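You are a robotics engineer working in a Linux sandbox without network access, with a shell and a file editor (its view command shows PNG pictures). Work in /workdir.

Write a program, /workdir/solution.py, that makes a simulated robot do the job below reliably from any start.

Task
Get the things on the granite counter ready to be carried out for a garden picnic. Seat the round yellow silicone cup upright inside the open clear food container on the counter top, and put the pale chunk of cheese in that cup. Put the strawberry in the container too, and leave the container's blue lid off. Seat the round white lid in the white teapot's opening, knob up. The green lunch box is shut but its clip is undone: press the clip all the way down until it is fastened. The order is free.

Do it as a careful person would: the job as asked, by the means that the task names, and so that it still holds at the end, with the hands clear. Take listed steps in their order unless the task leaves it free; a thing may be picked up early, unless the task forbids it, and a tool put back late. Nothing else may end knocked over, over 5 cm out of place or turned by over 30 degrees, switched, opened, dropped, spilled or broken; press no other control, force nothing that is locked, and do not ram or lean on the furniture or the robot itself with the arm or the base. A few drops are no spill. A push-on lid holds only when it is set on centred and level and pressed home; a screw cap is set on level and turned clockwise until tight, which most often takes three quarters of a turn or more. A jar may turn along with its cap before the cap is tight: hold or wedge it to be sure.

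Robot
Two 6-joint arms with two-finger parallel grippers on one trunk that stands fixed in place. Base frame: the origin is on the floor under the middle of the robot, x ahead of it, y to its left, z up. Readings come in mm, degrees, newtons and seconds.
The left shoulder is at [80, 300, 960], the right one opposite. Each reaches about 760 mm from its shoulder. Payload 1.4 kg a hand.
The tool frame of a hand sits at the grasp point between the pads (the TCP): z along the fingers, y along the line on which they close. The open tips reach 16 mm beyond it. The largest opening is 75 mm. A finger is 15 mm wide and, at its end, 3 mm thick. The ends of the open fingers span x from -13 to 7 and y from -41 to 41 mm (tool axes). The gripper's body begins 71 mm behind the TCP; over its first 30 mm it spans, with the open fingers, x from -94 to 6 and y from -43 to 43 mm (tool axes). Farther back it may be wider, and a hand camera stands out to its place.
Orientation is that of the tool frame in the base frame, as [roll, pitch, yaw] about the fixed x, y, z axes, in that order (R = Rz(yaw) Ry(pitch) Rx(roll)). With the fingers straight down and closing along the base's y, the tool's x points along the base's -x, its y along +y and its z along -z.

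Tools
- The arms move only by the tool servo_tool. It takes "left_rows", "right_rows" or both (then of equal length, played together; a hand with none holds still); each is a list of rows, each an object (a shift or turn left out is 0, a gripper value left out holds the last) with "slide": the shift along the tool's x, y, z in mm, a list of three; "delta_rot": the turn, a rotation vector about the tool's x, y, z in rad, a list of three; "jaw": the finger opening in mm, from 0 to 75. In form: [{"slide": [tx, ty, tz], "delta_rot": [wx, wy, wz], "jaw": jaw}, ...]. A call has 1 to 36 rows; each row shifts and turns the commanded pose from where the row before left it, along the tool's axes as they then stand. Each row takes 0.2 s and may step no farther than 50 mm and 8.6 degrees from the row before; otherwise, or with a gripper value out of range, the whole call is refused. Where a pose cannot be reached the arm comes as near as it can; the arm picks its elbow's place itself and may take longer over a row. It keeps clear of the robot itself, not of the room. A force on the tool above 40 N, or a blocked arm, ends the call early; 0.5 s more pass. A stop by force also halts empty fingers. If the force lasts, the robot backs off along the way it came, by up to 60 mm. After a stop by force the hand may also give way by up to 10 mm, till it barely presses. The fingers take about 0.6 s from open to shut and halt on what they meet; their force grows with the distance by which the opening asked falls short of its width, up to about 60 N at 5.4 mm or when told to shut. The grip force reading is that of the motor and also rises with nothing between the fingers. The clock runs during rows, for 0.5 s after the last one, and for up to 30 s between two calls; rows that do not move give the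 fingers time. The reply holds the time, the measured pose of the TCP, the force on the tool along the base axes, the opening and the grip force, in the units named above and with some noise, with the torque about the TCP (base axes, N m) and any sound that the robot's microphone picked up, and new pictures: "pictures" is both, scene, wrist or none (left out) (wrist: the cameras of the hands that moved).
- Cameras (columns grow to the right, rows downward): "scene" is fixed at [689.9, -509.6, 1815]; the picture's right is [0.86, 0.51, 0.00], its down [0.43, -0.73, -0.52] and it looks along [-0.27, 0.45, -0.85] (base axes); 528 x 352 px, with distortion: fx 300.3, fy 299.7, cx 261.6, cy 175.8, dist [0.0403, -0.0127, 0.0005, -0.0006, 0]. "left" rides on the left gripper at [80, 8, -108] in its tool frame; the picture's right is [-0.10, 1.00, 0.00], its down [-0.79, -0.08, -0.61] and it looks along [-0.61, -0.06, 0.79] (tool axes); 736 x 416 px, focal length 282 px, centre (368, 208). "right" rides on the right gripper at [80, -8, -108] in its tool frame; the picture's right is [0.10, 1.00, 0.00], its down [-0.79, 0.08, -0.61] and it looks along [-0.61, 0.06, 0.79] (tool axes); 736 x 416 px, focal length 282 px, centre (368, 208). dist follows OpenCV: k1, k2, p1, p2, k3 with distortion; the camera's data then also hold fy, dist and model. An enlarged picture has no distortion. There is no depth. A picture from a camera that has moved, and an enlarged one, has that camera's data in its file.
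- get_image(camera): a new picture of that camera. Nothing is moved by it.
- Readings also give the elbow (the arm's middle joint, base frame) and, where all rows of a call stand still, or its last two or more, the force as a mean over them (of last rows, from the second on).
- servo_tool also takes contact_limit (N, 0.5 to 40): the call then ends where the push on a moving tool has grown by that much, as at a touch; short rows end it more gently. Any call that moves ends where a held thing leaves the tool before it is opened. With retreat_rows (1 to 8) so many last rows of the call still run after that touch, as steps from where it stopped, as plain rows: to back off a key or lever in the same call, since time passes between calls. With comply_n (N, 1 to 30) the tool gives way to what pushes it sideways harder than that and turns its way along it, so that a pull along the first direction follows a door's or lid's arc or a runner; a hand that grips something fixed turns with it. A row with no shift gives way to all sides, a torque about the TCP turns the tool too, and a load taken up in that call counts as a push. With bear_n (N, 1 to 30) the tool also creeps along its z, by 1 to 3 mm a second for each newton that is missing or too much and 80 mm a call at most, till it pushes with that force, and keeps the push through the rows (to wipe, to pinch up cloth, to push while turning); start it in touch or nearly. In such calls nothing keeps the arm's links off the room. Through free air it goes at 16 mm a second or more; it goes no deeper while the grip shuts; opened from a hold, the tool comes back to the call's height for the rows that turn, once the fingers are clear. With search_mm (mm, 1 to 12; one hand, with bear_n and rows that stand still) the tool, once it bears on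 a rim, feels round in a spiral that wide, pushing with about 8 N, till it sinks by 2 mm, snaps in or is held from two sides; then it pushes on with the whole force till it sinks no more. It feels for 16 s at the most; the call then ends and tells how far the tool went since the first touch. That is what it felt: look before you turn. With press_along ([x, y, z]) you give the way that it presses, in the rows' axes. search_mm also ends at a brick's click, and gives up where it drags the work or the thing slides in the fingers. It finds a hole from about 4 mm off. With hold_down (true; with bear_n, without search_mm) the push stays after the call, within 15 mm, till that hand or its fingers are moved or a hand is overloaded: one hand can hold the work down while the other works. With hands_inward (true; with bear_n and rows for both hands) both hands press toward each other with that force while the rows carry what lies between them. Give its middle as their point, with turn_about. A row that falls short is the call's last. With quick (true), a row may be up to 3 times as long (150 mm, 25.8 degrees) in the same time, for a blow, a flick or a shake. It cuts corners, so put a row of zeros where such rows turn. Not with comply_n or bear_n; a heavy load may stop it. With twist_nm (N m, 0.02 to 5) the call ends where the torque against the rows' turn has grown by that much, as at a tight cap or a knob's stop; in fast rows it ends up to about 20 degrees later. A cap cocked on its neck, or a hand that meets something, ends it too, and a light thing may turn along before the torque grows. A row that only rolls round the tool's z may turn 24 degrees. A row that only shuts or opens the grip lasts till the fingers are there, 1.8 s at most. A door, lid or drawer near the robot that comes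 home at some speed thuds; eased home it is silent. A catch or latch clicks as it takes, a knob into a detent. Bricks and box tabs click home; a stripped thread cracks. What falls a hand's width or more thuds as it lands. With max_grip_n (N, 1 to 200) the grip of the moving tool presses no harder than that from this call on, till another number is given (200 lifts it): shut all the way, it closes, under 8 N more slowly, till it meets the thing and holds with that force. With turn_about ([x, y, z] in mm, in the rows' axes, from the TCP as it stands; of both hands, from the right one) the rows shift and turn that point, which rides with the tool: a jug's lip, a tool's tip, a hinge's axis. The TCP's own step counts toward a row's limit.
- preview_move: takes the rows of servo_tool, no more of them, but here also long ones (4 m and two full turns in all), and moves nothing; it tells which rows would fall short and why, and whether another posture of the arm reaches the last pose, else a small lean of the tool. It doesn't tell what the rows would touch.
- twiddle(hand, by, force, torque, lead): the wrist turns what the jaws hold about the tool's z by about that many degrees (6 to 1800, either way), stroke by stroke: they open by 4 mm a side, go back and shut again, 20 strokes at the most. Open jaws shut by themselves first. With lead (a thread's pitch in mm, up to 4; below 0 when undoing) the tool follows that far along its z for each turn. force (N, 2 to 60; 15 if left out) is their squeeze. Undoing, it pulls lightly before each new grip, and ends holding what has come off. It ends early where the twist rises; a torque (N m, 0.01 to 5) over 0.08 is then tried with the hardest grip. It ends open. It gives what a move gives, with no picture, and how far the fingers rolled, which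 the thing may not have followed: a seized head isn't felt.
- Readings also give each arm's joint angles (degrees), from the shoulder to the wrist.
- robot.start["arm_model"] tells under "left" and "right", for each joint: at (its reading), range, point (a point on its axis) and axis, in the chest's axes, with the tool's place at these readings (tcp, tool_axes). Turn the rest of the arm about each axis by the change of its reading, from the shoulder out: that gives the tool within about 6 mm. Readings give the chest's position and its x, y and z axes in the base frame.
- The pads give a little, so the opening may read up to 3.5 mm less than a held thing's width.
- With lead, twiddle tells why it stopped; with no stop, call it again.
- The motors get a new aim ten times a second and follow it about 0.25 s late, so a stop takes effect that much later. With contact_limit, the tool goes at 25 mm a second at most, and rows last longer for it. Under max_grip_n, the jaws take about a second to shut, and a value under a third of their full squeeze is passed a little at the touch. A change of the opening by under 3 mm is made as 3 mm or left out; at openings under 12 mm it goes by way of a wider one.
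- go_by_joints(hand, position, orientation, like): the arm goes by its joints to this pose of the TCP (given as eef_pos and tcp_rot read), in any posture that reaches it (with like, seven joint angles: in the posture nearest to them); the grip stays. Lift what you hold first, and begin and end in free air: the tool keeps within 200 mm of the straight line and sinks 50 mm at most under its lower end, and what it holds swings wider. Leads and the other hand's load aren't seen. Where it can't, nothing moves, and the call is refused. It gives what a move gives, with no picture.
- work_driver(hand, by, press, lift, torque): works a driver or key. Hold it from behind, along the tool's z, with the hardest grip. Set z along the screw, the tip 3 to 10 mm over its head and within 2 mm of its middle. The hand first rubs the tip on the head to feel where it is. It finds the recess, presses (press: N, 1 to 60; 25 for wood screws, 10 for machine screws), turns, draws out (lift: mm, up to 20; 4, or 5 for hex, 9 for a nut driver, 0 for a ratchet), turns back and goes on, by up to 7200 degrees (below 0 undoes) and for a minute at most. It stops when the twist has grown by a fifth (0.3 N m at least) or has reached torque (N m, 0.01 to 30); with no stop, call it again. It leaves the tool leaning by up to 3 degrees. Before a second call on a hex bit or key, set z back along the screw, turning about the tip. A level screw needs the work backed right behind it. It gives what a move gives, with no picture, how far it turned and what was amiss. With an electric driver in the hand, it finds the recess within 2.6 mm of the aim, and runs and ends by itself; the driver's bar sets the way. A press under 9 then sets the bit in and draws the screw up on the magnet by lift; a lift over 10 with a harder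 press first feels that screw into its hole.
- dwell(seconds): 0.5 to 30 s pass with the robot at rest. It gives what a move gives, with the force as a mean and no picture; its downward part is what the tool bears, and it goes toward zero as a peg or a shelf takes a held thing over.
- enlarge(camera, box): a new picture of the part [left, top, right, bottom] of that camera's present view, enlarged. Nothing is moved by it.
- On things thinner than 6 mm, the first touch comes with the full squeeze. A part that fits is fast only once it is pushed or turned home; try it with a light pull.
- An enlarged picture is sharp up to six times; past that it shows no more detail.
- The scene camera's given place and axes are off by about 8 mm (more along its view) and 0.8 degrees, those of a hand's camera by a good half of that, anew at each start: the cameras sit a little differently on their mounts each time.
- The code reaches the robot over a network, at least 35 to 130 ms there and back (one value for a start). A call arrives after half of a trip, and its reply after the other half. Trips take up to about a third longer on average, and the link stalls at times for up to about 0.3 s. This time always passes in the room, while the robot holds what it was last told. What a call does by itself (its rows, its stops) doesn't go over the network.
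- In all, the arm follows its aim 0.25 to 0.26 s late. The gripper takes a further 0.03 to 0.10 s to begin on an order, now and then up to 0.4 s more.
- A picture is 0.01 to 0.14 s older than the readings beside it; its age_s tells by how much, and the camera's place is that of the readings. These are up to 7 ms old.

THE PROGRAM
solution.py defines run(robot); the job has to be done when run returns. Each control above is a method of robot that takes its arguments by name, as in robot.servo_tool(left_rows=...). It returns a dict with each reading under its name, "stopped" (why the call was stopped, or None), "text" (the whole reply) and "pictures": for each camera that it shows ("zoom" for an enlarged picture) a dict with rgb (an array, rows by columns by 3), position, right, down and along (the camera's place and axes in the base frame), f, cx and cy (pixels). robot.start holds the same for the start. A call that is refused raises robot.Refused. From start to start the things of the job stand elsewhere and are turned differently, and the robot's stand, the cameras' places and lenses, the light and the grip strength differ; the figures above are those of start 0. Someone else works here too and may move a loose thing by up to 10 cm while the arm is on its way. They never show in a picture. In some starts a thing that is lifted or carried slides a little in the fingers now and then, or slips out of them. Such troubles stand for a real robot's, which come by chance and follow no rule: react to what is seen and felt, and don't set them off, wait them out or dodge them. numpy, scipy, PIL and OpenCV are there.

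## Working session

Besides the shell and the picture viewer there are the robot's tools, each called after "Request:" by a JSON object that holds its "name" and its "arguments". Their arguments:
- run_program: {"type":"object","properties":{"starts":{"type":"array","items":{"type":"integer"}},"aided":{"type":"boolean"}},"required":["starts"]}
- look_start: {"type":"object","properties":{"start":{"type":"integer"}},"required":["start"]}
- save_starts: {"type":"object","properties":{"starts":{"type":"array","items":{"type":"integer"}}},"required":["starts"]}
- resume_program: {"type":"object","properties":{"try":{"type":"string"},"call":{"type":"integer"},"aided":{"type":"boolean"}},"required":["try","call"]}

Start 0 reads:
t: 0.0
left_eef_pos: [306.5, 300.0, 885.9]
left_tcp_rot: [-179.5, 0.3, 180.0]
left_force: [-0.4, 0.7, 0.7]
left_moment: [-0.03, -0.02, -0.01]
left_finger_gap: 75.0
left_gripper_force: 0.2
left_joint angles: [-0.3, 7.8, 0.0, 118.1, 53.9, 89.5, -0.3]
left_elbow: [116.1, 300.1, 1222.2]
right_eef_pos: [305.7, -300.0, 884.8]
right_tcp_rot: [179.5, 0.1, -179.7]
right_force: [-0.4, 0.2, -0.6]
right_moment: [0.03, -0.03, 0.02]
right_finger_gap: 75.0
right_gripper_force: 0.1
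right_joint angles: [-0.2, 7.9, 0.0, 118.4, 53.6, 89.5, -0.5]
right_elbow: [115.9, -299.9, 1222.1]
chest position: [-0.0, 0.1, 959.9]
chest axes: [[1.0, 0.0, 0.0], [0.0, 1.0, 0.0], [0.0, 0.0, 1.0]]
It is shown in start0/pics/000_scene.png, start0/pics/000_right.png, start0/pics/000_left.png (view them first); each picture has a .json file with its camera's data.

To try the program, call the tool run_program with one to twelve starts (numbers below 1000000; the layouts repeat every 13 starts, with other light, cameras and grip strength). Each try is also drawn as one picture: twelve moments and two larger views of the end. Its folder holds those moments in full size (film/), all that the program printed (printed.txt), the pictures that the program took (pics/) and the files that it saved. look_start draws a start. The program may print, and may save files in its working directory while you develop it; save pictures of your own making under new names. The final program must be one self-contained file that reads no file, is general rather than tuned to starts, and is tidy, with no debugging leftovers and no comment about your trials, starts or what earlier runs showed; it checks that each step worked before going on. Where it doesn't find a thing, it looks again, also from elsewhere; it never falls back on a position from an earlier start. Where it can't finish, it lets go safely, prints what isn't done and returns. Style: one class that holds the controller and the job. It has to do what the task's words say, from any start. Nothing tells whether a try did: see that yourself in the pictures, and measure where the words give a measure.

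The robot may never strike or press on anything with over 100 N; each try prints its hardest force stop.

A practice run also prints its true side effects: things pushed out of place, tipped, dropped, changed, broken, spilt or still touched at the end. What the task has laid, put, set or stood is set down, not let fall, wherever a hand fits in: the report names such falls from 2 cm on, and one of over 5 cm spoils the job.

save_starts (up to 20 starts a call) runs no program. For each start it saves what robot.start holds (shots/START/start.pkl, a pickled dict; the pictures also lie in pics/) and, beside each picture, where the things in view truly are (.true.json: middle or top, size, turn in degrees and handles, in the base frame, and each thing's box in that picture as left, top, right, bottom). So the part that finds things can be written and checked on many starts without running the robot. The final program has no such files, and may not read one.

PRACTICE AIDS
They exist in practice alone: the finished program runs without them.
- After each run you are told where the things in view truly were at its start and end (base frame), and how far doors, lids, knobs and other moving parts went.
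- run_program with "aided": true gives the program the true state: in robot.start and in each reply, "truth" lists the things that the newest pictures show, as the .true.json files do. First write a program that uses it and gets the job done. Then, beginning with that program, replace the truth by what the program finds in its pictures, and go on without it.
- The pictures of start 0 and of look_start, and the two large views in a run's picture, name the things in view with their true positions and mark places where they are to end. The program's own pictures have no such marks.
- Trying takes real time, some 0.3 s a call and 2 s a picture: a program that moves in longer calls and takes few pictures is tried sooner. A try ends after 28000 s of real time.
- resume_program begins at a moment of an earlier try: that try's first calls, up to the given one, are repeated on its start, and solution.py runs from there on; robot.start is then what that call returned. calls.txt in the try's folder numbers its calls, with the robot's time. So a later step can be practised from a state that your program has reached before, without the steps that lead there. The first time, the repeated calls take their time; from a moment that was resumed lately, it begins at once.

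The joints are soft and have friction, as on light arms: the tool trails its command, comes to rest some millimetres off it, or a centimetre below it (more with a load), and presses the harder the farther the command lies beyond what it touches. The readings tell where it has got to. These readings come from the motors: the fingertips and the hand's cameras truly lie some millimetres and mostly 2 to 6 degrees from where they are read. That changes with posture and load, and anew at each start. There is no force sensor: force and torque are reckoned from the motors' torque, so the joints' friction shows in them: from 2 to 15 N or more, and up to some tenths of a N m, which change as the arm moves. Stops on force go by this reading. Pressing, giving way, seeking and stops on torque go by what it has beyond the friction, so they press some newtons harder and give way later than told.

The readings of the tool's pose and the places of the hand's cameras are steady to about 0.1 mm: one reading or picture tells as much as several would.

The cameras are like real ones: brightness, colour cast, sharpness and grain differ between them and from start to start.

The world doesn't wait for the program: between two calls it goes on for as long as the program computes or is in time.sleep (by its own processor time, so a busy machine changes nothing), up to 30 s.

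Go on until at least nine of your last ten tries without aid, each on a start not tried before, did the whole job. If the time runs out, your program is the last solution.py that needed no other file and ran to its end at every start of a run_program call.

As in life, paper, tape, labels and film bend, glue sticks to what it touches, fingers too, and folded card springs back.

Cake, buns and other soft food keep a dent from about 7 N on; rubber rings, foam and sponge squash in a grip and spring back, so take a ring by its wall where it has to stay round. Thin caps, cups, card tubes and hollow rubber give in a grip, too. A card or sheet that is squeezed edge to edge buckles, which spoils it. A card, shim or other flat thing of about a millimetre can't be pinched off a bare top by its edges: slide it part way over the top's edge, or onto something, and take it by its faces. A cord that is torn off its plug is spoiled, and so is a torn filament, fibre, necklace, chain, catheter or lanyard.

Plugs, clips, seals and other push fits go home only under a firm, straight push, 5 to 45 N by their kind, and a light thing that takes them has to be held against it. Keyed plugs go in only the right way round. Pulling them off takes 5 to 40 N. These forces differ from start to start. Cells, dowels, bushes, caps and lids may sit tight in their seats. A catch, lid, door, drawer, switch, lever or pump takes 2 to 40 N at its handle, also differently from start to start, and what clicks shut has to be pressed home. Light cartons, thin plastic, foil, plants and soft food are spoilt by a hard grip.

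```bash
cd /workdir; ls -laR . | head -50; cat start0/pics/*.json; nproc; free -g; python3 -c "import cv2, numpy, scipy, sys; print(cv2.__version__, numpy.__version__, scipy.__version__, sys.version)"; pip list 2>/dev/null
```

```text
.:
total 16
drwxr-xr-x  4 agent agent 4096 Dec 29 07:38 .
drwxr-xr-x 22 root  root  4096 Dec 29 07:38 ..
drwxr-xr-x  2 agent agent 4096 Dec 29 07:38 pics
drwxr-xr-x  3 agent agent 4096 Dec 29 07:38 start0

./pics:
total 8
drwxr-xr-x 2 agent agent 4096 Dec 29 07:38 .
drwxr-xr-x 4 agent agent 4096 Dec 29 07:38 ..

./start0:
total 12
drwxr-xr-x 3 agent agent 4096 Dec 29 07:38 .
drwxr-xr-x 4 agent agent 4096 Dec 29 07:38 ..
drwxr-xr-x 2 agent agent 4096 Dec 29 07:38 pics

./start0/pics:
total 1116
drwxr-xr-x 2 agent agent   4096 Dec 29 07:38 .
drwxr-xr-x 3 agent agent   4096 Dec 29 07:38 ..
-rw-r--r-- 1 agent agent    195 Jan  1  1970 000_left.json
-rw-r--r-- 1 agent agent 352363 Jan  1  1970 000_left.png
-rw-r--r-- 1 agent agent    194 Jan  1  1970 000_right.json
-rw-r--r-- 1 agent agent 379691 Jan  1  1970 000_right.png
-rw-r--r-- 1 agent agent    275 Jan  1  1970 000_scene.json
-rw-r--r-- 1 agent agent 384116 Jan  1  1970 000_scene.png
{"position": [227.1, 309.1, 993.6], "right": [0.0984, 0.9951, -0.0094], "down": [0.7842, -0.0718, 0.6163], "along": [0.6126, -0.068, -0.7875], "f": 282.2, "cx": 368.0, "cy": 208.0, "age_s": 0.09}{"position": [226.2, -309.4, 991.2], "right": [-0.1008, 0.9949, 0.0079], "down": [0.7855, 0.0747, 0.6144], "along": [0.6106, 0.0682, -0.789], "f": 282.2, "cx": 368.0, "cy": 208.0, "age_s": 0.11}{"position": [689.9, -509.6, 1815.0], "right": [0.8608, 0.5089, 0.0], "down": [0.4342, -0.7345, -0.5215], "along": [-0.2654, 0.4489, -0.8533], "f": 300.3, "cx": 261.6, "cy": 175.8, "fy": 299.7, "dist": [0.0403, -0.0127, 0.0005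, -0.0006, 0], "model": "radial", "age_s": 0.086}2
               total        used        free      shared  buff/cache   available
Mem:               3           0           3           0           0           3
Swap:              0           0           0
4.12.0 2.3.5 1.16.1 3.13.15 (main, Aug  5 2026, 12:25:43) [GCC 15.3.0]
```

View /workdir/start0/pics/000_scene.png

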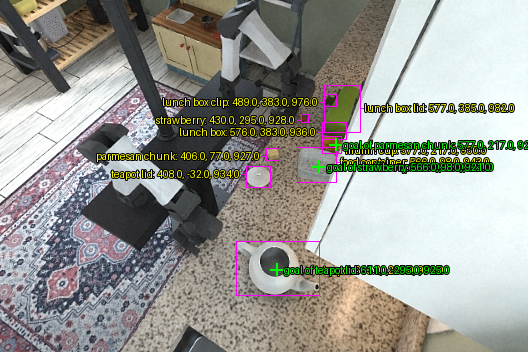

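View /workdir/start0/pics/000_right.png

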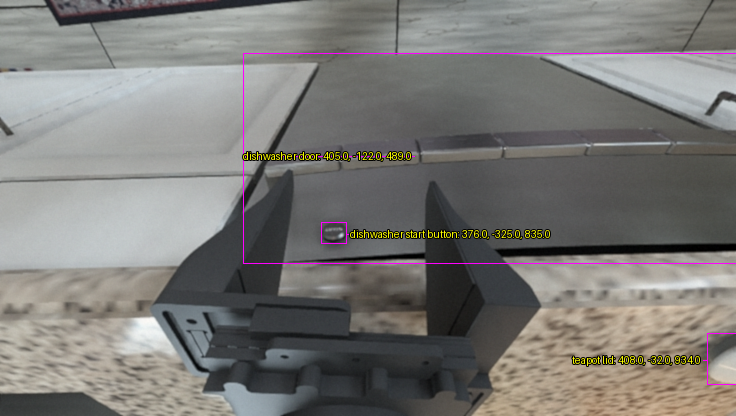

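View /workdir/start0/pics/000_left.png

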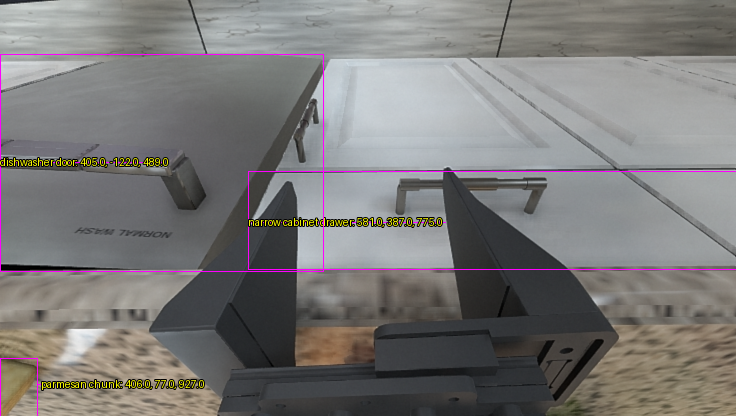

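Request:
{"name": "save_starts", "arguments": {"starts": [0,1,2,3,4,5,6,7,8,9,10,11,12,13,14,15,16,17,18,19]}}

```text
shots/0: start.pkl, pics/000_scene.true.json, pics/000_right.true.json, pics/000_left.true.json
shots/1: start.pkl, pics/000_scene.true.json, pics/000_right.true.json, pics/000_left.true.json
shots/2: start.pkl, pics/000_scene.true.json, pics/000_right.true.json, pics/000_left.true.json
shots/3: start.pkl, pics/000_scene.true.json, pics/000_right.true.json, pics/000_left.true.json
shots/4: start.pkl, pics/000_scene.true.json, pics/000_right.true.json, pics/000_left.true.json
shots/5: start.pkl, pics/000_scene.true.json, pics/000_right.true.json, pics/000_left.true.json
shots/6: start.pkl, pics/000_scene.true.json, pics/000_right.true.json, pics/000_left.true.json
shots/7: start.pkl, pics/000_scene.true.json, pics/000_right.true.json, pics/000_left.true.json
shots/8: start.pkl, pics/000_scene.true.json, pics/000_right.true.json, pics/000_left.true.json
shots/9: start.pkl, pics/000_scene.true.json, pics/000_right.true.json, pics/000_left.true.json
shots/10: start.pkl, pics/000_scene.true.json, pics/000_right.true.json, pics/000_left.true.json
shots/11: start.pkl, pics/000_scene.true.json, pics/000_right.true.json, pics/000_left.true.json
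shots/12: start.pkl, pics/000_scene.true.json, pics/000_right.true.json, pics/000_left.true.json
shots/13: start.pkl, pics/000_scene.true.json, pics/000_right.true.json, pics/000_left.true.json
shots/14: start.pkl, pics/000_scene.true.json, pics/000_right.true.json, pics/000_left.true.json
shots/15: start.pkl, pics/000_scene.true.json, pics/000_right.true.json, pics/000_left.true.json
shots/16: start.pkl, pics/000_scene.true.json, pics/000_right.true.json, pics/000_left.true.json
shots/17: start.pkl, pics/000_scene.true.json, pics/000_right.true.json, pics/000_left.true.json
shots/18: start.pkl, pics/000_scene.true.json, pics/000_right.true.json, pics/000_left.true.json
shots/19: start.pkl, pics/000_scene.true.json, pics/000_right.true.json, pics/000_left.true.json
```

Request:
{"name": "look_start", "arguments": {"start": 1}}

```text
t: 0.0
left_eef_pos: [306.1, 300.8, 885.2]
left_tcp_rot: [-179.7, 0.2, -180.0]
left_force: [-0.1, 0.4, -1.2]
left_moment: [-0.01, 0.0, 0.0]
left_finger_gap: 75.0
left_gripper_force: 0.0
left_joint angles: [-0.3, 7.9, 0.0, 118.2, 53.8, 89.7, -0.3]
left_elbow: [116.1, 299.9, 1222.2]
right_eef_pos: [306.7, -302.5, 884.7]
right_tcp_rot: [-179.6, 0.3, 180.0]
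right_force: [-0.1, 0.5, -0.1]
right_moment: [-0.02, -0.01, 0.0]
right_finger_gap: 75.0
right_gripper_force: 0.1
right_joint angles: [-0.3, 7.9, 0.0, 118.3, 53.4, 90.4, -0.3]
right_elbow: [116.0, -299.8, 1221.0]
chest position: [0.2, 0.1, 960.0]
chest axes: [[1.0, 0.0, 0.0], [0.0, 1.0, 0.0], [0.0, 0.0, 1.0]]
pictures: runs/002_start1/pics/000_scene.png, runs/002_start1/pics/000_right.png, runs/002_start1/pics/000_left.png
```

```bash
cd /workdir; ls shots/0 shots/0/pics; cat shots/0/pics/000_scene.true.json; echo; cat shots/0/pics/000_left.true.json; echo; python3 -c "
import pickle
s=pickle.load(open('shots/0/start.pkl','rb'))
for k,v in s.items():
    if k=='pictures':
        for c,p in v.items():
            print(c,{a:(b.shape if a=='rgb' else b) for a,b in p.items()})
    else: print(k,v)
"
```

```text
shots/0:
pics
start.pkl

shots/0/pics:
000_left.json
000_left.png
000_left.true.json
000_right.json
000_right.png
000_right.true.json
000_scene.json
000_scene.png
000_scene.true.json
{"time_s": 0.0, "things": [{"name": "muffin cup", "centre": [577.0, 217.0, 930.0], "size": [68.0, 68.0, 31.0], "yaw": -76.0, "tilt": 0, "foot_top_z": [914.0, 945.0], "box": [322, 136, 341, 153]}, {"name": "food container", "centre": [566.0, 98.0, 943.0], "size": [128.0, 102.0, 57.0], "yaw": -165.0, "tilt": 0, "foot_top_z": [914.0, 971.0], "box": [297, 147, 336, 182]}, {"name": "parmesan chunk", "centre": [406.0, 77.0, 927.0], "size": [38.0, 32.0, 26.0], "yaw": -130.0, "tilt": 0, "foot_top_z": [914.0, 940.0], "box": [266, 148, 279, 160]}, {"name": "strawberry", "centre": [430.0, 295.0, 928.0], "size": [29.0, 29.0, 33.0], "yaw": 155.0, "tilt": 23, "foot_top_z": [906.0, 951.0], "box": [301, 114, 308, 122]}, {"name": "teapot lid", "centre": [408.0, -32.0, 934.0], "size": [86.0, 86.0, 40.0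], "yaw": -101.0, "tilt": 0, "foot_top_z": [914.0, 954.0], "handles": [[408.0, -32.0, 950.0]], "box": [246, 166, 270, 187]}, {"name": "teapot", "centre": [615.0, -295.0, 973.0], "size": [253.0, 140.0, 119.0], "yaw": 179.0, "tilt": 0, "foot_top_z": [914.0, 1033.0], "handles": [[494.0, -292.0, 982.0]], "box": [236, 241, 319, 295]}, {"name": "lunch box clip", "centre": [489.0, 383.0, 976.0], "handles": [[481.0, 383.0, 983.0]], "moves": "turns", "axis": [0.0, 1.0, 0.0], "pivot": [508.0, 383.0, 968.0], "now": 90.0, "shut_open": [0.0, 90.0], "box": [324, 94, 336, 106]}, {"name": "dishwasher start button", "centre": [376.0, -325.0, 835.0], "handles": [[373.0, -325.0, 835.0]], "moves": "slides", "axis": [1.0, 0.0, 0.0], "now": -0.0, "shut_open": [0.0, 3.0]}, {"name": "lunch box", "centre": [576.0, 383.0, 936.0], "size": [210.0, 145.0, 44.0], "yaw": -90.0, "tilt": 0, "foot_top_z": [914.0, 958.0], "box": [322, 122, 346, 139]}, {"name": "lunch box lid", "centre": [577.0, 385.0, 982.0], "handles": [[503.0, 445.0, 966.0]], "moves": "turns", "axis": [0.0, 1.0, 0.0], "pivot": [651.0, 383.0, 958.0], "now": -0.0, "shut_open": [0.0, 105.0], "box": [324, 85, 360, 132]}, {"name": "narrow cabinet drawer", "centre": [581.0, 387.0, 775.0], "handles": [[359.0, 387.0, 792.0]], "moves": "slides", "axis": [-1.0, 0.0, 0.0], "now": 0.0, "shut_open": [0.0, 400.0]}, {"name": "dishwasher door", "centre": [405.0, -122.0, 489.0], "handles": [[327.0, -122.0, 786.0]], "moves": "turns", "axis": [0.0, -1.0, 0.0], "pivot": [415.0, -122.0, 135.0], "now": 0.0, "shut_open": [0.0, 88.0]}]}
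{"time_s": 0.0, "things": [{"name": "muffin cup", "centre": [577.0, 217.0, 930.0], "size": [68.0, 68.0, 31.0], "yaw": -76.0, "tilt": 0, "foot_top_z": [914.0, 945.0]}, {"name": "food container", "centre": [566.0, 98.0, 943.0], "size": [128.0, 102.0, 57.0], "yaw": -165.0, "tilt": 0, "foot_top_z": [914.0, 971.0]}, {"name": "parmesan chunk", "centre": [406.0, 77.0, 927.0], "size": [38.0, 32.0, 26.0], "yaw": -130.0, "tilt": 0, "foot_top_z": [914.0, 940.0], "box": [0, 358, 37, 416]}, {"name": "strawberry", "centre": [430.0, 295.0, 928.0], "size": [29.0, 29.0, 33.0], "yaw": 155.0, "tilt": 23, "foot_top_z": [906.0, 951.0]}, {"name": "teapot lid", "centre": [408.0, -32.0, 934.0], "size": [86.0, 86.0, 40.0], "yaw": -101.0, "tilt": 0, "foot_top_z": [914.0, 954.0], "handles": [[408.0, -32.0, 950.0]]}, {"name": "teapot", "centre": [615.0, -295.0, 973.0], "size": [253.0, 140.0, 119.0], "yaw": 179.0, "tilt": 0, "foot_top_z": [914.0, 1033.0], "handles": [[494.0, -292.0, 982.0]]}, {"name": "lunch box clip", "centre": [489.0, 383.0, 976.0], "handles": [[481.0, 383.0, 983.0]], "moves": "turns", "axis": [0.0, 1.0, 0.0], "pivot": [508.0, 383.0, 968.0], "now": 90.0, "shut_open": [0.0, 90.0]}, {"name": "dishwasher start button", "centre": [376.0, -325.0, 835.0], "handles": [[373.0, -325.0, 835.0]], "moves": "slides", "axis": [1.0, 0.0, 0.0], "now": -0.0, "shut_open": [0.0, 3.0]}, {"name": "lunch box", "centre": [576.0, 383.0, 936.0], "size": [210.0, 145.0, 44.0], "yaw": -90.0, "tilt": 0, "foot_top_z": [914.0, 958.0]}, {"name": "lunch box lid", "centre": [577.0, 385.0, 982.0], "handles": [[503.0, 445.0, 966.0]], "moves": "turns", "axis": [0.0, 1.0, 0.0], "pivot": [651.0, 383.0, 958.0], "now": -0.0, "shut_open": [0.0, 105.0]}, {"name": "narrow cabinet drawer", "centre": [581.0, 387.0, 775.0], "handles":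 [[359.0, 387.0, 792.0]], "moves": "slides", "axis": [-1.0, 0.0, 0.0], "now": 0.0, "shut_open": [0.0, 400.0], "box": [248, 171, 736, 269]}, {"name": "dishwasher door", "centre": [405.0, -122.0, 489.0], "handles": [[327.0, -122.0, 786.0]], "moves": "turns", "axis": [0.0, -1.0, 0.0], "pivot": [415.0, -122.0, 135.0], "now": 0.0, "shut_open": [0.0, 88.0], "box": [0, 54, 323, 271]}]}
stopped None
text t: 0.0
left_eef_pos: [306.5, 300.0, 885.9]
left_tcp_rot: [-179.5, 0.3, 180.0]
left_force: [-0.4, 0.7, 0.7]
left_moment: [-0.03, -0.02, -0.01]
left_finger_gap: 75.0
left_gripper_force: 0.2
left_joint angles: [-0.3, 7.8, 0.0, 118.1, 53.9, 89.5, -0.3]
left_elbow: [116.1, 300.1, 1222.2]
right_eef_pos: [305.7, -300.0, 884.8]
right_tcp_rot: [179.5, 0.1, -179.7]
right_force: [-0.4, 0.2, -0.6]
right_moment: [0.03, -0.03, 0.02]
right_finger_gap: 75.0
right_gripper_force: 0.1
right_joint angles: [-0.2, 7.9, 0.0, 118.4, 53.6, 89.5, -0.5]
right_elbow: [115.9, -299.9, 1222.1]
chest position: [-0.0, 0.1, 959.9]
chest axes: [[1.0, 0.0, 0.0], [0.0, 1.0, 0.0], [0.0, 0.0, 1.0]]
t 0.0
left_eef_pos [306.5, 300.0, 885.9]
left_tcp_rot [-179.5, 0.3, 180.0]
left_force [-0.4, 0.7, 0.7]
left_moment [-0.03, -0.02, -0.01]
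left_finger_gap 75.0
left_gripper_force 0.2
left_joint angles [-0.3, 7.8, 0.0, 118.1, 53.9, 89.5, -0.3]
left_elbow [116.1, 300.1, 1222.2]
right_eef_pos [305.7, -300.0, 884.8]
right_tcp_rot [179.5, 0.1, -179.7]
right_force [-0.4, 0.2, -0.6]
right_moment [0.03, -0.03, 0.02]
right_finger_gap 75.0
right_gripper_force 0.1
right_joint angles [-0.2, 7.9, 0.0, 118.4, 53.6, 89.5, -0.5]
right_elbow [115.9, -299.9, 1222.1]
chest position [-0.0, 0.1, 959.9]
chest axes [[1.0, 0.0, 0.0], [0.0, 1.0, 0.0], [0.0, 0.0, 1.0]]
scene {'position': array([ 689.9, -509.6, 1815. ]), 'right': array([0.8608, 0.5089, 0.    ]), 'down': array([ 0.4342, -0.7345, -0.5215]), 'along': array([-0.2654,  0.4489, -0.8533]), 'f': 300.3, 'cx': 261.6, 'cy': 175.8, 'fy': 299.7, 'dist': array([ 0.0403, -0.0127,  0.0005, -0.0006,  0.    ]), 'model': 'radial', 'age_s': 0.086, 'rgb': (352, 528, 3)}
right {'position': array([ 226.2, -309.4,  991.2]), 'right': array([-0.1008,  0.9949,  0.0079]), 'down': array([0.7855, 0.0747, 0.6144]), 'along': array([ 0.6106,  0.0682, -0.789 ]), 'f': 282.2, 'cx': 368.0, 'cy': 208.0, 'age_s': 0.11, 'rgb': (416, 736, 3)}
left {'position': array([227.1, 309.1, 993.6]), 'right': array([ 0.0984,  0.9951, -0.0094]), 'down': array([ 0.7842, -0.0718,  0.6163]), 'along': array([ 0.6126, -0.068 , -0.7875]), 'f': 282.2, 'cx': 368.0, 'cy': 208.0, 'age_s': 0.09, 'rgb': (416, 736, 3)}
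arm_model {'left': {'at': [-0.31, 7.78, 0.0, 118.1, 53.86, 89.49, -0.26], 'range': [[-148.0, 173.0], [-88.0, 118.0], [0.0, 0.0], [2.0, 175.0], [-88.0, 88.0], [2.0, 178.0], [-118.0, 118.0]], 'point': [[60.0, 300.0, -40.9], [80.0, 300.1, 0.0], [80.0, 300.1, 0.0], [115.7, 300.3, 261.6], [349.4, 301.5, 166.6], [389.3, 301.8, 92.8], [349.9, 301.2, 57.3]], 'axis': [[0.0, 0.0, -1.0], [-0.0053, 1.0, 0.0], [0.0, 0.0, 0.0], [-0.0053, 1.0, 0.0], [-0.0053, 1.0, 0.0], [1.0, 0.0053, 0.0046], [-0.0046, 0.0089, 1.0]], 'slides': [False, False, False, False, False, False, False], 'tcp': [306.5, 300.0, -73.9], 'tool_axes': [[-1.0, -0.0008, -0.0046], [-0.0008, 1.0, -0.0089], [0.0046, -0.0089, -1.0]]}, 'right': {'at': [-0.25, 7.87, 0.0, 118.35, 53.64, 89.45, -0.55], 'range': [[-148.0, 173.0], [-88.0, 118.0], [0.0, 0.0], [2.0, 175.0], [-88.0, 88.0], [2.0, 178.0], [-118.0, 118.0]], 'point': [[60.0, -300.0, -40.9], [80.0, -300.1, 0.0], [80.0, -300.1, 0.0], [116.2, -300.2, 261.5], [349.3, -301.2, 165.1], [388.9, -301.4, 91.2], [349.5, -300.9, 55.8]], 'axis': [[0.0, 0.0, 1.0], [0.0044, 1.0, 0.0], [0.0, 0.0, 0.0], [0.0044, 1.0, 0.0], [0.0044, 1.0, 0.0], [-1.0, 0.0044, -0.0023], [0.0023, 0.0095, -1.0]], 'slides': [False, False, False, False, False, False, False], 'tcp': [305.8, -299.9, -75.3], 'tool_axes': [[-1.0, -0.0052, -0.0024], [-0.0052, 0.9999, 0.0095], [0.0023, 0.0095, -1.0]]}}
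```

View /workdir/runs/002_start1/pics/000_scene.png

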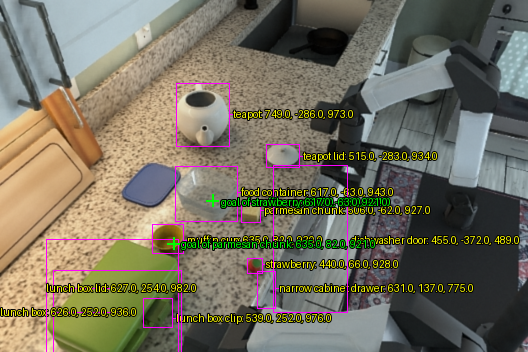

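```bash
cd /workdir; mkdir -p dev; cat > dev/sheet.py <<'E'
import pickle, json, numpy as np, cv2
ims=[]
for i in range(20):
    s=pickle.load(open(f'shots/{i}/start.pkl','rb'))
    p=s['pictures']['scene']
    im=p['rgb'].copy()
    print(i, im.shape, p['position'], p['along'], p['f'], p.get('dist'), s['left_eef_pos'], s['chest position'], s['pictures']['left']['f'], s['pictures']['left']['rgb'].shape)
    im=cv2.resize(im,(660,440),interpolation=cv2.INTER_CUBIC)
    cv2.putText(im,str(i),(5,25),0,0.9,(255,0,0),2)
    ims.append(im)
for k in range(0,20,6):
    g=ims[k:k+6]
    while len(g)<6: g.append(np.zeros_like(g[0]))
    cv2.imwrite(f'dev/sheet{k//6}.png',np.vstack([np.hstack(g[:3]),np.hstack(g[3:])])[:,:,::-1])
for i in range(20):
    t=json.load(open(f'shots/{i}/pics/000_scene.true.json'))['things']
    print('---',i)
    for a in t:
        if 'dish' in a['name'] or 'drawer' in a['name']: continue
        print('  ',a['name'],a['centre'],a.get('size',''),a.get('yaw',''),a.get('tilt',''),a.get('axis',''),a.get('pivot',''),a.get('handles',''),a.get('now',''), 'box' in a)
E
python3 dev/sheet.py
```

```text
0 (352, 528, 3) [ 689.9 -509.6 1815. ] [-0.2654  0.4489 -0.8533] 300.3 [ 0.0403 -0.0127  0.0005 -0.0006  0.    ] [306.5, 300.0, 885.9] [-0.0, 0.1, 959.9] 282.2 (416, 736, 3)
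1 (352, 528, 3) [ 219.4  554.9 1702. ] [ 0.2894 -0.66   -0.6933] 450.9 [ 0.0403 -0.0127  0.0005 -0.0006  0.    ] [306.1, 300.8, 885.2] [0.2, 0.1, 960.0] 282.2 (416, 736, 3)
2 (352, 528, 3) [ 155.9  512.3 1739.8] [ 0.2914 -0.5465 -0.7852] 351.1 [ 0.0403 -0.0127  0.0005 -0.0006  0.    ] [306.9, 300.4, 884.3] [-0.0, 0.0, 959.9] 282.2 (416, 736, 3)
3 (352, 528, 3) [ 488.1 -842.4 2132.8] [ 0.0611  0.6186 -0.7834] 468.5 [ 0.0403 -0.0127  0.0005 -0.0006  0.    ] [309.7, 299.8, 1032.3] [0.1, 0.2, 960.0] 282.2 (416, 736, 3)
4 (352, 528, 3) [ 389.2  571.2 1761.6] [ 0.0375 -0.687  -0.7257] 383.6 [ 0.0403 -0.0127  0.0005 -0.0006  0.    ] [306.3, 300.0, 885.6] [-0.2, 0.2, 959.9] 282.2 (416, 736, 3)
5 (352, 528, 3) [ 263.1 -546.6 1703.3] [ 0.2596  0.5832 -0.7697] 319.5 [ 0.0403 -0.0127  0.0005 -0.0006  0.    ] [306.7, 299.9, 885.7] [-0.0, -0.2, 960.2] 282.2 (416, 736, 3)
6 (352, 528, 3) [ 668.8 -649.5 1744.3] [-0.1752  0.6223 -0.7629] 334.5 [ 0.0403 -0.0127  0.0005 -0.0006  0.    ] [307.5, 299.6, 885.2] [0.2, 0.0, 960.0] 282.2 (416, 736, 3)
7 (352, 528, 3) [ 694.7 -555.  1811.7] [-0.2483  0.4575 -0.8538] 297.6 [ 0.0403 -0.0127  0.0005 -0.0006  0.    ] [305.9, 298.1, 885.2] [0.1, 0.0, 960.0] 282.2 (416, 736, 3)
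8 (352, 528, 3) [ 181.1 -592.3 1802. ] [ 0.3419  0.5122 -0.7879] 397.5 [ 0.0403 -0.0127  0.0005 -0.0006  0.    ] [309.2, 301.6, 887.0] [-0.1, -0.0, 960.1] 282.2 (416, 736, 3)
9 (352, 528, 3) [ 486.1 -743.8 1739.4] [ 0.1649  0.6894 -0.7053] 453.6 [ 0.0403 -0.0127  0.0005 -0.0006  0.    ] [305.5, 302.2, 885.1] [-0.1, -0.1, 960.1] 282.2 (416, 736, 3)
10 (352, 528, 3) [ 756.7 -824.2 1574.1] [-0.238   0.7624 -0.6018] 380.0 [ 0.0403 -0.0127  0.0005 -0.0006  0.    ] [305.9, 300.4, 884.9] [-0.0, -0.2, 959.9] 282.2 (416, 736, 3)
11 (352, 528, 3) [ 486.4  719.9 1645.9] [-0.0048 -0.751  -0.6603] 369.8 [ 0.0403 -0.0127  0.0005 -0.0006  0.    ] [305.4, 302.1, 886.1] [-0.0, -0.2, 960.0] 282.2 (416, 736, 3)
12 (352, 528, 3) [ 426.9 -572.2 1795. ] [ 0.2288  0.5682 -0.7904] 387.1 [ 0.0403 -0.0127  0.0005 -0.0006  0.    ] [398.9, 299.4, 885.3] [0.1, -0.2, 959.9] 282.2 (416, 736, 3)
13 (352, 528, 3) [ 122.1 -547.8 1745.3] [ 0.4017  0.5095 -0.7609] 365.8 [ 0.0403 -0.0127  0.0005 -0.0006  0.    ] [306.4, 302.2, 886.3] [0.2, -0.1, 959.9] 282.2 (416, 736, 3)
14 (352, 528, 3) [ 332.  -569.5 1845. ] [ 0.2906  0.5127 -0.8079] 449.2 [ 0.0403 -0.0127  0.0005 -0.0006  0.    ] [306.3, 300.0, 885.5] [0.0, 0.1, 960.0] 282.2 (416, 736, 3)
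15 (352, 528, 3) [ 237.  -948.5 1914. ] [ 0.2675  0.6878 -0.6748] 468.5 [ 0.0403 -0.0127  0.0005 -0.0006  0.    ] [306.6, 300.5, 884.5] [-0.1, 0.0, 960.0] 282.2 (416, 736, 3)
16 (352, 528, 3) [ 457.3 -870.9 1566. ] [ 0.1436  0.8467 -0.5124] 468.5 [ 0.0403 -0.0127  0.0005 -0.0006  0.    ] [310.0, 299.7, 1032.7] [0.1, 0.1, 960.0] 282.2 (416, 736, 3)
17 (352, 528, 3) [ 595.   635.5 1693.9] [-0.1318 -0.7336 -0.6667] 404.6 [ 0.0403 -0.0127  0.0005 -0.0006  0.    ] [306.4, 299.8, 884.8] [0.1, -0.1, 960.3] 282.2 (416, 736, 3)
18 (352, 528, 3) [ 238.8 -649.6 1576.3] [ 0.2934  0.6942 -0.6573] 337.2 [ 0.0403 -0.0127  0.0005 -0.0006  0.    ] [307.0, 299.4, 885.5] [0.1, -0.0, 960.1] 282.2 (416, 736, 3)
19 (352, 528, 3) [ 297.3 -618.9 1765.3] [ 0.2711  0.6346 -0.7237] 444.3 [ 0.0403 -0.0127  0.0005 -0.0006  0.    ] [307.8, 298.0, 885.5] [0.1, 0.1, 959.9] 282.2 (416, 736, 3)
--- 0
   muffin cup [577.0, 217.0, 930.0] [68.0, 68.0, 31.0] -76.0 0     True
   food container [566.0, 98.0, 943.0] [128.0, 102.0, 57.0] -165.0 0     True
   parmesan chunk [406.0, 77.0, 927.0] [38.0, 32.0, 26.0] -130.0 0     True
   strawberry [430.0, 295.0, 928.0] [29.0, 29.0, 33.0] 155.0 23     True
   teapot lid [408.0, -32.0, 934.0] [86.0, 86.0, 40.0] -101.0 0   [[408.0, -32.0, 950.0]]  True
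   teapot [615.0, -295.0, 973.0] [253.0, 140.0, 119.0] 179.0 0   [[494.0, -292.0, 982.0]]  True
   lunch box clip [489.0, 383.0, 976.0]    [0.0, 1.0, 0.0] [508.0, 383.0, 968.0] [[481.0, 383.0, 983.0]] 90.0 True
   lunch box [576.0, 383.0, 936.0] [210.0, 145.0, 44.0] -90.0 0     True
   lunch box lid [577.0, 385.0, 982.0]    [0.0, 1.0, 0.0] [651.0, 383.0, 958.0] [[503.0, 445.0, 966.0]] -0.0 True
--- 1
   muffin cup [635.0, 82.0, 930.0] [68.0, 68.0, 31.0] -5.0 0     True
   food container [617.0, -63.0, 943.0] [128.0, 102.0, 57.0] 173.0 0     True
   parmesan chunk [506.0, -62.0, 927.0] [38.0, 32.0, 26.0] 11.0 0     True
   strawberry [440.0, 66.0, 928.0] [29.0, 29.0, 33.0] -36.0 23     True
   teapot lid [515.0, -283.0, 934.0] [86.0, 86.0, 40.0] -9.0 0   [[515.0, -283.0, 950.0]]  True
   teapot [749.0, -286.0, 973.0] [253.0, 140.0, 119.0] -57.0 0   [[815.0, -387.0, 982.0]]  True
   lunch box clip [539.0, 252.0, 976.0]    [0.0, 1.0, 0.0] [558.0, 252.0, 968.0] [[531.0, 252.0, 983.0]] 90.0 True
   lunch box [626.0, 252.0, 936.0] [210.0, 145.0, 44.0] -90.0 0     True
   lunch box lid [627.0, 254.0, 982.0]    [0.0, 1.0, 0.0] [701.0, 252.0, 958.0] [[553.0, 314.0, 966.0]] -0.0 True
--- 2
   muffin cup [481.0, 166.0, 930.0] [68.0, 68.0, 31.0] -85.0 0     True
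   food container [579.0, -34.0, 943.0] [128.0, 102.0, 57.0] 7.0 0     True
   parmesan chunk [436.0, -98.0, 927.0] [38.0, 32.0, 26.0] -79.0 0     True
   strawberry [559.0, 67.0, 928.0] [29.0, 29.0, 33.0] 6.0 23     True
   teapot lid [467.0, -288.0, 934.0] [86.0, 86.0, 40.0] 110.0 0   [[467.0, -288.0, 950.0]]  True
   teapot [752.0, -237.0, 973.0] [253.0, 140.0, 119.0] 20.0 0   [[865.0, -195.0, 982.0]]  True
   lunch box clip [539.0, 264.0, 976.0]    [0.0, 1.0, 0.0] [558.0, 264.0, 968.0] [[531.0, 264.0, 983.0]] 90.0 True
   lunch box [626.0, 264.0, 936.0] [210.0, 145.0, 44.0] -90.0 0     True
   lunch box lid [627.0, 266.0, 982.0]    [0.0, 1.0, 0.0] [701.0, 264.0, 958.0] [[553.0, 326.0, 966.0]] -0.0 True
--- 3
   muffin cup [531.0, 244.0, 930.0] [68.0, 68.0, 31.0] -18.0 0     True
   food container [662.0, 124.0, 943.0] [128.0, 102.0, 57.0] 115.0 0     True
   parmesan chunk [520.0, 51.0, 927.0] [38.0, 32.0, 26.0] -31.0 0     True
   strawberry [467.0, 134.0, 928.0] [29.0, 29.0, 33.0] 0.0 23     True
   teapot lid [419.0, -221.0, 934.0] [86.0, 86.0, 40.0] -2.0 0   [[419.0, -221.0, 950.0]]  True
   teapot [679.0, -236.0, 973.0] [253.0, 140.0, 119.0] -53.0 0   [[752.0, -332.0, 982.0]]  True
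   lunch box clip [591.0, 360.0, 976.0]    [0.0, 1.0, 0.0] [610.0, 360.0, 968.0] [[583.0, 360.0, 983.0]] 90.0 True
   lunch box lid [679.0, 362.0, 982.0]    [0.0, 1.0, 0.0] [753.0, 360.0, 958.0] [[605.0, 422.0, 966.0]] -0.0 True
   lunch box [678.0, 360.0, 936.0] [210.0, 145.0, 44.0] -90.0 0     True
--- 4
   muffin cup [490.0, 100.0, 930.0] [68.0, 68.0, 31.0] 100.0 0     True
   food container [619.0, -80.0, 943.0] [128.0, 102.0, 57.0] -85.0 0     True
   parmesan chunk [432.0, -13.0, 927.0] [38.0, 32.0, 26.0] 89.0 0     True
   strawberry [509.0, -24.0, 928.0] [29.0, 29.0, 33.0] 119.0 23     True
   teapot lid [470.0, -195.0, 934.0] [86.0, 86.0, 40.0] -55.0 0   [[470.0, -195.0, 950.0]]  True
   teapot [698.0, -313.0, 973.0] [253.0, 140.0, 119.0] -114.0 0   [[649.0, -423.0, 982.0]]  True
   lunch box clip [539.0, 234.0, 976.0]    [0.0, 1.0, 0.0] [558.0, 234.0, 968.0] [[531.0, 234.0, 983.0]] 90.0 True
   lunch box [626.0, 234.0, 936.0] [210.0, 145.0, 44.0] -90.0 0     True
   lunch box lid [627.0, 236.0, 982.0]    [0.0, 1.0, 0.0] [701.0, 234.0, 958.0] [[553.0, 296.0, 966.0]] -0.0 True
--- 5
   muffin cup [650.0, 190.0, 930.0] [68.0, 68.0, 31.0] 46.0 0     True
   food container [616.0, 47.0, 943.0] [128.0, 102.0, 57.0] -161.0 0     True
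   parmesan chunk [454.0, 131.0, 927.0] [38.0, 32.0, 26.0] -176.0 0     True
   strawberry [453.0, 232.0, 928.0] [29.0, 29.0, 33.0] -64.0 23     True
   teapot lid [507.0, -127.0, 934.0] [86.0, 86.0, 40.0] -154.0 0   [[507.0, -127.0, 950.0]]  True
   teapot [650.0, -166.0, 973.0] [253.0, 140.0, 119.0] -90.0 0   [[650.0, -287.0, 982.0]]  True
   lunch box clip [539.0, 370.0, 976.0]    [0.0, 1.0, 0.0] [558.0, 370.0, 968.0] [[531.0, 370.0, 983.0]] 90.0 True
   lunch box [626.0, 370.0, 936.0] [210.0, 145.0, 44.0] -90.0 0     True
   lunch box lid [627.0, 372.0, 982.0]    [0.0, 1.0, 0.0] [701.0, 370.0, 958.0] [[553.0, 432.0, 966.0]] -0.0 True
--- 6
   muffin cup [601.0, 159.0, 930.0] [68.0, 68.0, 31.0] 20.0 0     True
   food container [552.0, 43.0, 943.0] [128.0, 102.0, 57.0] -8.0 0     True
   parmesan chunk [415.0, 53.0, 927.0] [38.0, 32.0, 26.0] 166.0 0     True
   strawberry [408.0, 195.0, 928.0] [29.0, 29.0, 33.0] -22.0 23     True
   teapot lid [467.0, -99.0, 934.0] [86.0, 86.0, 40.0] 7.0 0   [[467.0, -99.0, 950.0]]  True
   teapot [682.0, -249.0, 973.0] [253.0, 140.0, 119.0] 25.0 0   [[792.0, -199.0, 982.0]]  True
   lunch box clip [489.0, 367.0, 976.0]    [0.0, 1.0, 0.0] [508.0, 367.0, 968.0] [[481.0, 367.0, 983.0]] 90.0 True
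   lunch box [576.0, 367.0, 936.0] [210.0, 145.0, 44.0] -90.0 0     True
   lunch box lid [577.0, 369.0, 982.0]    [0.0, 1.0, 0.0] [651.0, 367.0, 958.0] [[503.0, 429.0, 966.0]] -0.0 True
--- 7
   muffin cup [557.0, 131.0, 930.0] [68.0, 68.0, 31.0] -97.0 0     True
   food container [550.0, -13.0, 943.0] [128.0, 102.0, 57.0] -90.0 0     True
   parmesan chunk [451.0, -68.0, 927.0] [38.0, 32.0, 26.0] 146.0 0     True
   strawberry [409.0, 111.0, 928.0] [29.0, 29.0, 33.0] 90.0 23     True
   teapot lid [452.0, -312.0, 934.0] [86.0, 86.0, 40.0] 179.0 0   [[452.0, -312.0, 950.0]]  True
   teapot [646.0, -264.0, 973.0] [253.0, 140.0, 119.0] -55.0 0   [[715.0, -363.0, 982.0]]  True
   lunch box clip [489.0, 297.0, 976.0]    [0.0, 1.0, 0.0] [508.0, 297.0, 968.0] [[481.0, 297.0, 983.0]] 90.0 True
   lunch box [576.0, 297.0, 936.0] [210.0, 145.0, 44.0] -90.0 0     True
   lunch box lid [577.0, 299.0, 982.0]    [0.0, 1.0, 0.0] [651.0, 297.0, 958.0] [[503.0, 359.0, 966.0]] -0.0 True
   carrot end [580.0, -560.0, 706.0] [28.0, 22.0, 18.0] 10.0 0     True
--- 8
   muffin cup [537.0, 102.0, 930.0] [68.0, 68.0, 31.0] -162.0 0     True
   food container [544.0, -44.0, 943.0] [128.0, 102.0, 57.0] -4.0 0     True
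   parmesan chunk [404.0, 82.0, 927.0] [38.0, 32.0, 26.0] 52.0 0     True
   strawberry [426.0, 133.0, 928.0] [29.0, 29.0, 33.0] 108.0 23     True
   teapot lid [504.0, -328.0, 934.0] [86.0, 86.0, 40.0] -173.0 0   [[504.0, -328.0, 950.0]]  True
   teapot [686.0, -284.0, 973.0] [253.0, 140.0, 119.0] -62.0 0   [[743.0, -390.0, 982.0]]  True
   lunch box clip [489.0, 291.0, 976.0]    [0.0, 1.0, 0.0] [508.0, 291.0, 968.0] [[481.0, 291.0, 983.0]] 90.0 True
   lunch box [576.0, 291.0, 936.0] [210.0, 145.0, 44.0] -90.0 0     True
   lunch box lid [577.0, 293.0, 982.0]    [0.0, 1.0, 0.0] [651.0, 291.0, 958.0] [[503.0, 353.0, 966.0]] -0.0 True
--- 9
   muffin cup [601.0, 95.0, 930.0] [68.0, 68.0, 31.0] 75.0 0     True
   food container [575.0, -25.0, 943.0] [128.0, 102.0, 57.0] -179.0 0     True
   parmesan chunk [550.0, -133.0, 927.0] [38.0, 32.0, 26.0] 112.0 0     True
   strawberry [470.0, 9.0, 928.0] [29.0, 29.0, 33.0] -108.0 23     True
   teapot lid [497.0, -267.0, 934.0] [86.0, 86.0, 40.0] 44.0 0   [[497.0, -267.0, 950.0]]  True
   teapot [787.0, -275.0, 973.0] [253.0, 140.0, 119.0] -67.0 0   [[834.0, -386.0, 982.0]]  True
   lunch box clip [539.0, 260.0, 976.0]    [0.0, 1.0, 0.0] [558.0, 260.0, 968.0] [[531.0, 260.0, 983.0]] 90.0 True
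   lunch box [626.0, 260.0, 936.0] [210.0, 145.0, 44.0] -90.0 0     True
   lunch box lid [627.0, 262.0, 982.0]    [0.0, 1.0, 0.0] [701.0, 260.0, 958.0] [[553.0, 322.0, 966.0]] -0.0 True
--- 10
   muffin cup [566.0, 143.0, 930.0] [68.0, 68.0, 31.0] -14.0 0     True
   food container [533.0, 28.0, 943.0] [128.0, 102.0, 57.0] 4.0 0     True
   parmesan chunk [417.0, 89.0, 927.0] [38.0, 32.0, 26.0] 14.0 0     True
   strawberry [426.0, 211.0, 928.0] [29.0, 29.0, 33.0] 43.0 23     True
   teapot lid [461.0, -122.0, 934.0] [86.0, 86.0, 40.0] -74.0 0   [[461.0, -122.0, 950.0]]  True
   teapot [676.0, -324.0, 973.0] [253.0, 140.0, 119.0] -158.0 0   [[564.0, -368.0, 982.0]]  True
   lunch box clip [489.0, 321.0, 976.0]    [0.0, 1.0, 0.0] [508.0, 321.0, 968.0] [[481.0, 321.0, 983.0]] 90.0 True
   lunch box [576.0, 321.0, 936.0] [210.0, 145.0, 44.0] -90.0 0     True
   lunch box lid [577.0, 323.0, 982.0]    [0.0, 1.0, 0.0] [651.0, 321.0, 958.0] [[503.0, 383.0, 966.0]] -0.0 True
--- 11
   muffin cup [516.0, 189.0, 930.0] [68.0, 68.0, 31.0] -91.0 0     True
   food container [576.0, 64.0, 943.0] [128.0, 102.0, 57.0] -79.0 0     True
   parmesan chunk [526.0, -71.0, 927.0] [38.0, 32.0, 26.0] 74.0 0     True
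   strawberry [412.0, 180.0, 928.0] [29.0, 29.0, 33.0] -48.0 23     True
   teapot lid [420.0, -165.0, 934.0] [86.0, 86.0, 40.0] 12.0 0   [[420.0, -165.0, 950.0]]  True
   teapot [694.0, -266.0, 973.0] [253.0, 140.0, 119.0] -162.0 0   [[579.0, -303.0, 982.0]]  True
   lunch box clip [489.0, 360.0, 976.0]    [0.0, 1.0, 0.0] [508.0, 360.0, 968.0] [[481.0, 360.0, 983.0]] 90.0 True
   lunch box [576.0, 360.0, 936.0] [210.0, 145.0, 44.0] -90.0 0     False
   lunch box lid [577.0, 362.0, 982.0]    [0.0, 1.0, 0.0] [651.0, 360.0, 958.0] [[503.0, 422.0, 966.0]] -0.0 True
--- 12
   muffin cup [577.0, 188.0, 930.0] [68.0, 68.0, 31.0] 142.0 0     True
   food container [726.0, -9.0, 943.0] [128.0, 102.0, 57.0] -11.0 0     True
   parmesan chunk [602.0, 15.0, 927.0] [38.0, 32.0, 26.0] 77.0 0     True
   strawberry [629.0, 105.0, 928.0] [29.0, 29.0, 33.0] -16.0 23     True
   teapot lid [570.0, -153.0, 934.0] [86.0, 86.0, 40.0] 100.0 0   [[570.0, -153.0, 950.0]]  True
   teapot [721.0, -330.0, 973.0] [253.0, 140.0, 119.0] 4.0 0   [[842.0, -322.0, 982.0]]  True
   lunch box clip [639.0, 319.0, 976.0]    [0.0, 1.0, 0.0] [658.0, 319.0, 968.0] [[631.0, 319.0, 983.0]] 90.0 True
   lunch box [726.0, 319.0, 936.0] [210.0, 145.0, 44.0] -90.0 0     True
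   lunch box lid [727.0, 321.0, 982.0]    [0.0, 1.0, 0.0] [801.0, 319.0, 958.0] [[653.0, 381.0, 966.0]] -0.0 True
--- 13
   muffin cup [577.0, 217.0, 930.0] [68.0, 68.0, 31.0] -76.0 0     True
   food container [566.0, 98.0, 943.0] [128.0, 102.0, 57.0] -165.0 0     True
   parmesan chunk [406.0, 77.0, 927.0] [38.0, 32.0, 26.0] -130.0 0     True
   strawberry [430.0, 295.0, 928.0] [29.0, 29.0, 33.0] 155.0 23     True
   teapot lid [408.0, -32.0, 934.0] [86.0, 86.0, 40.0] -101.0 0   [[408.0, -32.0, 950.0]]  True
   teapot [615.0, -295.0, 973.0] [253.0, 140.0, 119.0] 179.0 0   [[494.0, -292.0, 982.0]]  True
   lunch box clip [489.0, 383.0, 976.0]    [0.0, 1.0, 0.0] [508.0, 383.0, 968.0] [[481.0, 383.0, 983.0]] 90.0 True
   lunch box [576.0, 383.0, 936.0] [210.0, 145.0, 44.0] -90.0 0     True
   lunch box lid [577.0, 385.0, 982.0]    [0.0, 1.0, 0.0] [651.0, 383.0, 958.0] [[503.0, 445.0, 966.0]] -0.0 True
--- 14
   muffin cup [635.0, 82.0, 930.0] [68.0, 68.0, 31.0] -5.0 0     True
   food container [617.0, -63.0, 943.0] [128.0, 102.0, 57.0] 173.0 0     True
   parmesan chunk [506.0, -62.0, 927.0] [38.0, 32.0, 26.0] 11.0 0     True
   strawberry [440.0, 66.0, 928.0] [29.0, 29.0, 33.0] -36.0 23     True
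   teapot lid [515.0, -283.0, 934.0] [86.0, 86.0, 40.0] -9.0 0   [[515.0, -283.0, 950.0]]  True
   teapot [749.0, -286.0, 973.0] [253.0, 140.0, 119.0] -57.0 0   [[815.0, -387.0, 982.0]]  True
   lunch box clip [539.0, 252.0, 976.0]    [0.0, 1.0, 0.0] [558.0, 252.0, 968.0] [[531.0, 252.0, 983.0]] 90.0 True
   lunch box [626.0, 252.0, 936.0] [210.0, 145.0, 44.0] -90.0 0     True
   lunch box lid [627.0, 254.0, 982.0]    [0.0, 1.0, 0.0] [701.0, 252.0, 958.0] [[553.0, 314.0, 966.0]] -0.0 True
--- 15
   muffin cup [481.0, 166.0, 930.0] [68.0, 68.0, 31.0] -85.0 0     True
   food container [579.0, -34.0, 943.0] [128.0, 102.0, 57.0] 7.0 0     True
   parmesan chunk [436.0, -98.0, 927.0] [38.0, 32.0, 26.0] -79.0 0     True
   strawberry [559.0, 67.0, 928.0] [29.0, 29.0, 33.0] 6.0 23     True
   teapot lid [467.0, -288.0, 934.0] [86.0, 86.0, 40.0] 110.0 0   [[467.0, -288.0, 950.0]]  True
   teapot [752.0, -237.0, 973.0] [253.0, 140.0, 119.0] 20.0 0   [[865.0, -195.0, 982.0]]  True
   lunch box clip [539.0, 264.0, 976.0]    [0.0, 1.0, 0.0] [558.0, 264.0, 968.0] [[531.0, 264.0, 983.0]] 90.0 True
   lunch box [626.0, 264.0, 936.0] [210.0, 145.0, 44.0] -90.0 0     True
   lunch box lid [627.0, 266.0, 982.0]    [0.0, 1.0, 0.0] [701.0, 264.0, 958.0] [[553.0, 326.0, 966.0]] -0.0 True
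--- 16
   muffin cup [531.0, 244.0, 930.0] [68.0, 68.0, 31.0] -18.0 0     True
   food container [662.0, 124.0, 943.0] [128.0, 102.0, 57.0] 115.0 0     True
   parmesan chunk [520.0, 51.0, 927.0] [38.0, 32.0, 26.0] -31.0 0     True
   strawberry [467.0, 134.0, 928.0] [29.0, 29.0, 33.0] 0.0 23     True
   teapot lid [419.0, -221.0, 934.0] [86.0, 86.0, 40.0] -2.0 0   [[419.0, -221.0, 950.0]]  True
   teapot [679.0, -236.0, 973.0] [253.0, 140.0, 119.0] -53.0 0   [[752.0, -332.0, 982.0]]  True
   lunch box clip [591.0, 360.0, 976.0]    [0.0, 1.0, 0.0] [610.0, 360.0, 968.0] [[583.0, 360.0, 983.0]] 90.0 True
   lunch box lid [679.0, 362.0, 982.0]    [0.0, 1.0, 0.0] [753.0, 360.0, 958.0] [[605.0, 422.0, 966.0]] -0.0 True
   lunch box [678.0, 360.0, 936.0] [210.0, 145.0, 44.0] -90.0 0     True
--- 17
   muffin cup [490.0, 100.0, 930.0] [68.0, 68.0, 31.0] 100.0 0     True
   food container [619.0, -80.0, 943.0] [128.0, 102.0, 57.0] -85.0 0     True
   parmesan chunk [432.0, -13.0, 927.0] [38.0, 32.0, 26.0] 89.0 0     True
   strawberry [509.0, -24.0, 928.0] [29.0, 29.0, 33.0] 119.0 23     True
   teapot lid [470.0, -195.0, 934.0] [86.0, 86.0, 40.0] -55.0 0   [[470.0, -195.0, 950.0]]  True
   teapot [698.0, -313.0, 973.0] [253.0, 140.0, 119.0] -114.0 0   [[649.0, -423.0, 982.0]]  True
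   lunch box clip [539.0, 234.0, 976.0]    [0.0, 1.0, 0.0] [558.0, 234.0, 968.0] [[531.0, 234.0, 983.0]] 90.0 True
   lunch box lid [627.0, 236.0, 982.0]    [0.0, 1.0, 0.0] [701.0, 234.0, 958.0] [[553.0, 296.0, 966.0]] -0.0 True
--- 18
   muffin cup [650.0, 190.0, 930.0] [68.0, 68.0, 31.0] 46.0 0     True
   food container [616.0, 47.0, 943.0] [128.0, 102.0, 57.0] -161.0 0     True
   parmesan chunk [454.0, 131.0, 927.0] [38.0, 32.0, 26.0] -176.0 0     True
   strawberry [453.0, 232.0, 928.0] [29.0, 29.0, 33.0] -64.0 23     True
   teapot lid [507.0, -127.0, 934.0] [86.0, 86.0, 40.0] -154.0 0   [[507.0, -127.0, 950.0]]  True
   teapot [650.0, -166.0, 973.0] [253.0, 140.0, 119.0] -90.0 0   [[650.0, -287.0, 982.0]]  True
   lunch box clip [539.0, 370.0, 976.0]    [0.0, 1.0, 0.0] [558.0, 370.0, 968.0] [[531.0, 370.0, 983.0]] 90.0 True
   lunch box [626.0, 370.0, 936.0] [210.0, 145.0, 44.0] -90.0 0     True
   lunch box lid [627.0, 372.0, 982.0]    [0.0, 1.0, 0.0] [701.0, 370.0, 958.0] [[553.0, 432.0, 966.0]] -0.0 True
--- 19
   muffin cup [601.0, 159.0, 930.0] [68.0, 68.0, 31.0] 20.0 0     True
   food container [552.0, 43.0, 943.0] [128.0, 102.0, 57.0] -8.0 0     True
   parmesan chunk [415.0, 53.0, 927.0] [38.0, 32.0, 26.0] 166.0 0     True
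   strawberry [408.0, 195.0, 928.0] [29.0, 29.0, 33.0] -22.0 23     True
   teapot lid [467.0, -99.0, 934.0] [86.0, 86.0, 40.0] 7.0 0   [[467.0, -99.0, 950.0]]  True
   teapot [682.0, -249.0, 973.0] [253.0, 140.0, 119.0] 25.0 0   [[792.0, -199.0, 982.0]]  True
   lunch box clip [489.0, 367.0, 976.0]    [0.0, 1.0, 0.0] [508.0, 367.0, 968.0] [[481.0, 367.0, 983.0]] 90.0 True
   lunch box [576.0, 367.0, 936.0] [210.0, 145.0, 44.0] -90.0 0     True
   lunch box lid [577.0, 369.0, 982.0]    [0.0, 1.0, 0.0] [651.0, 367.0, 958.0] [[503.0, 429.0, 966.0]] -0.0 True
```

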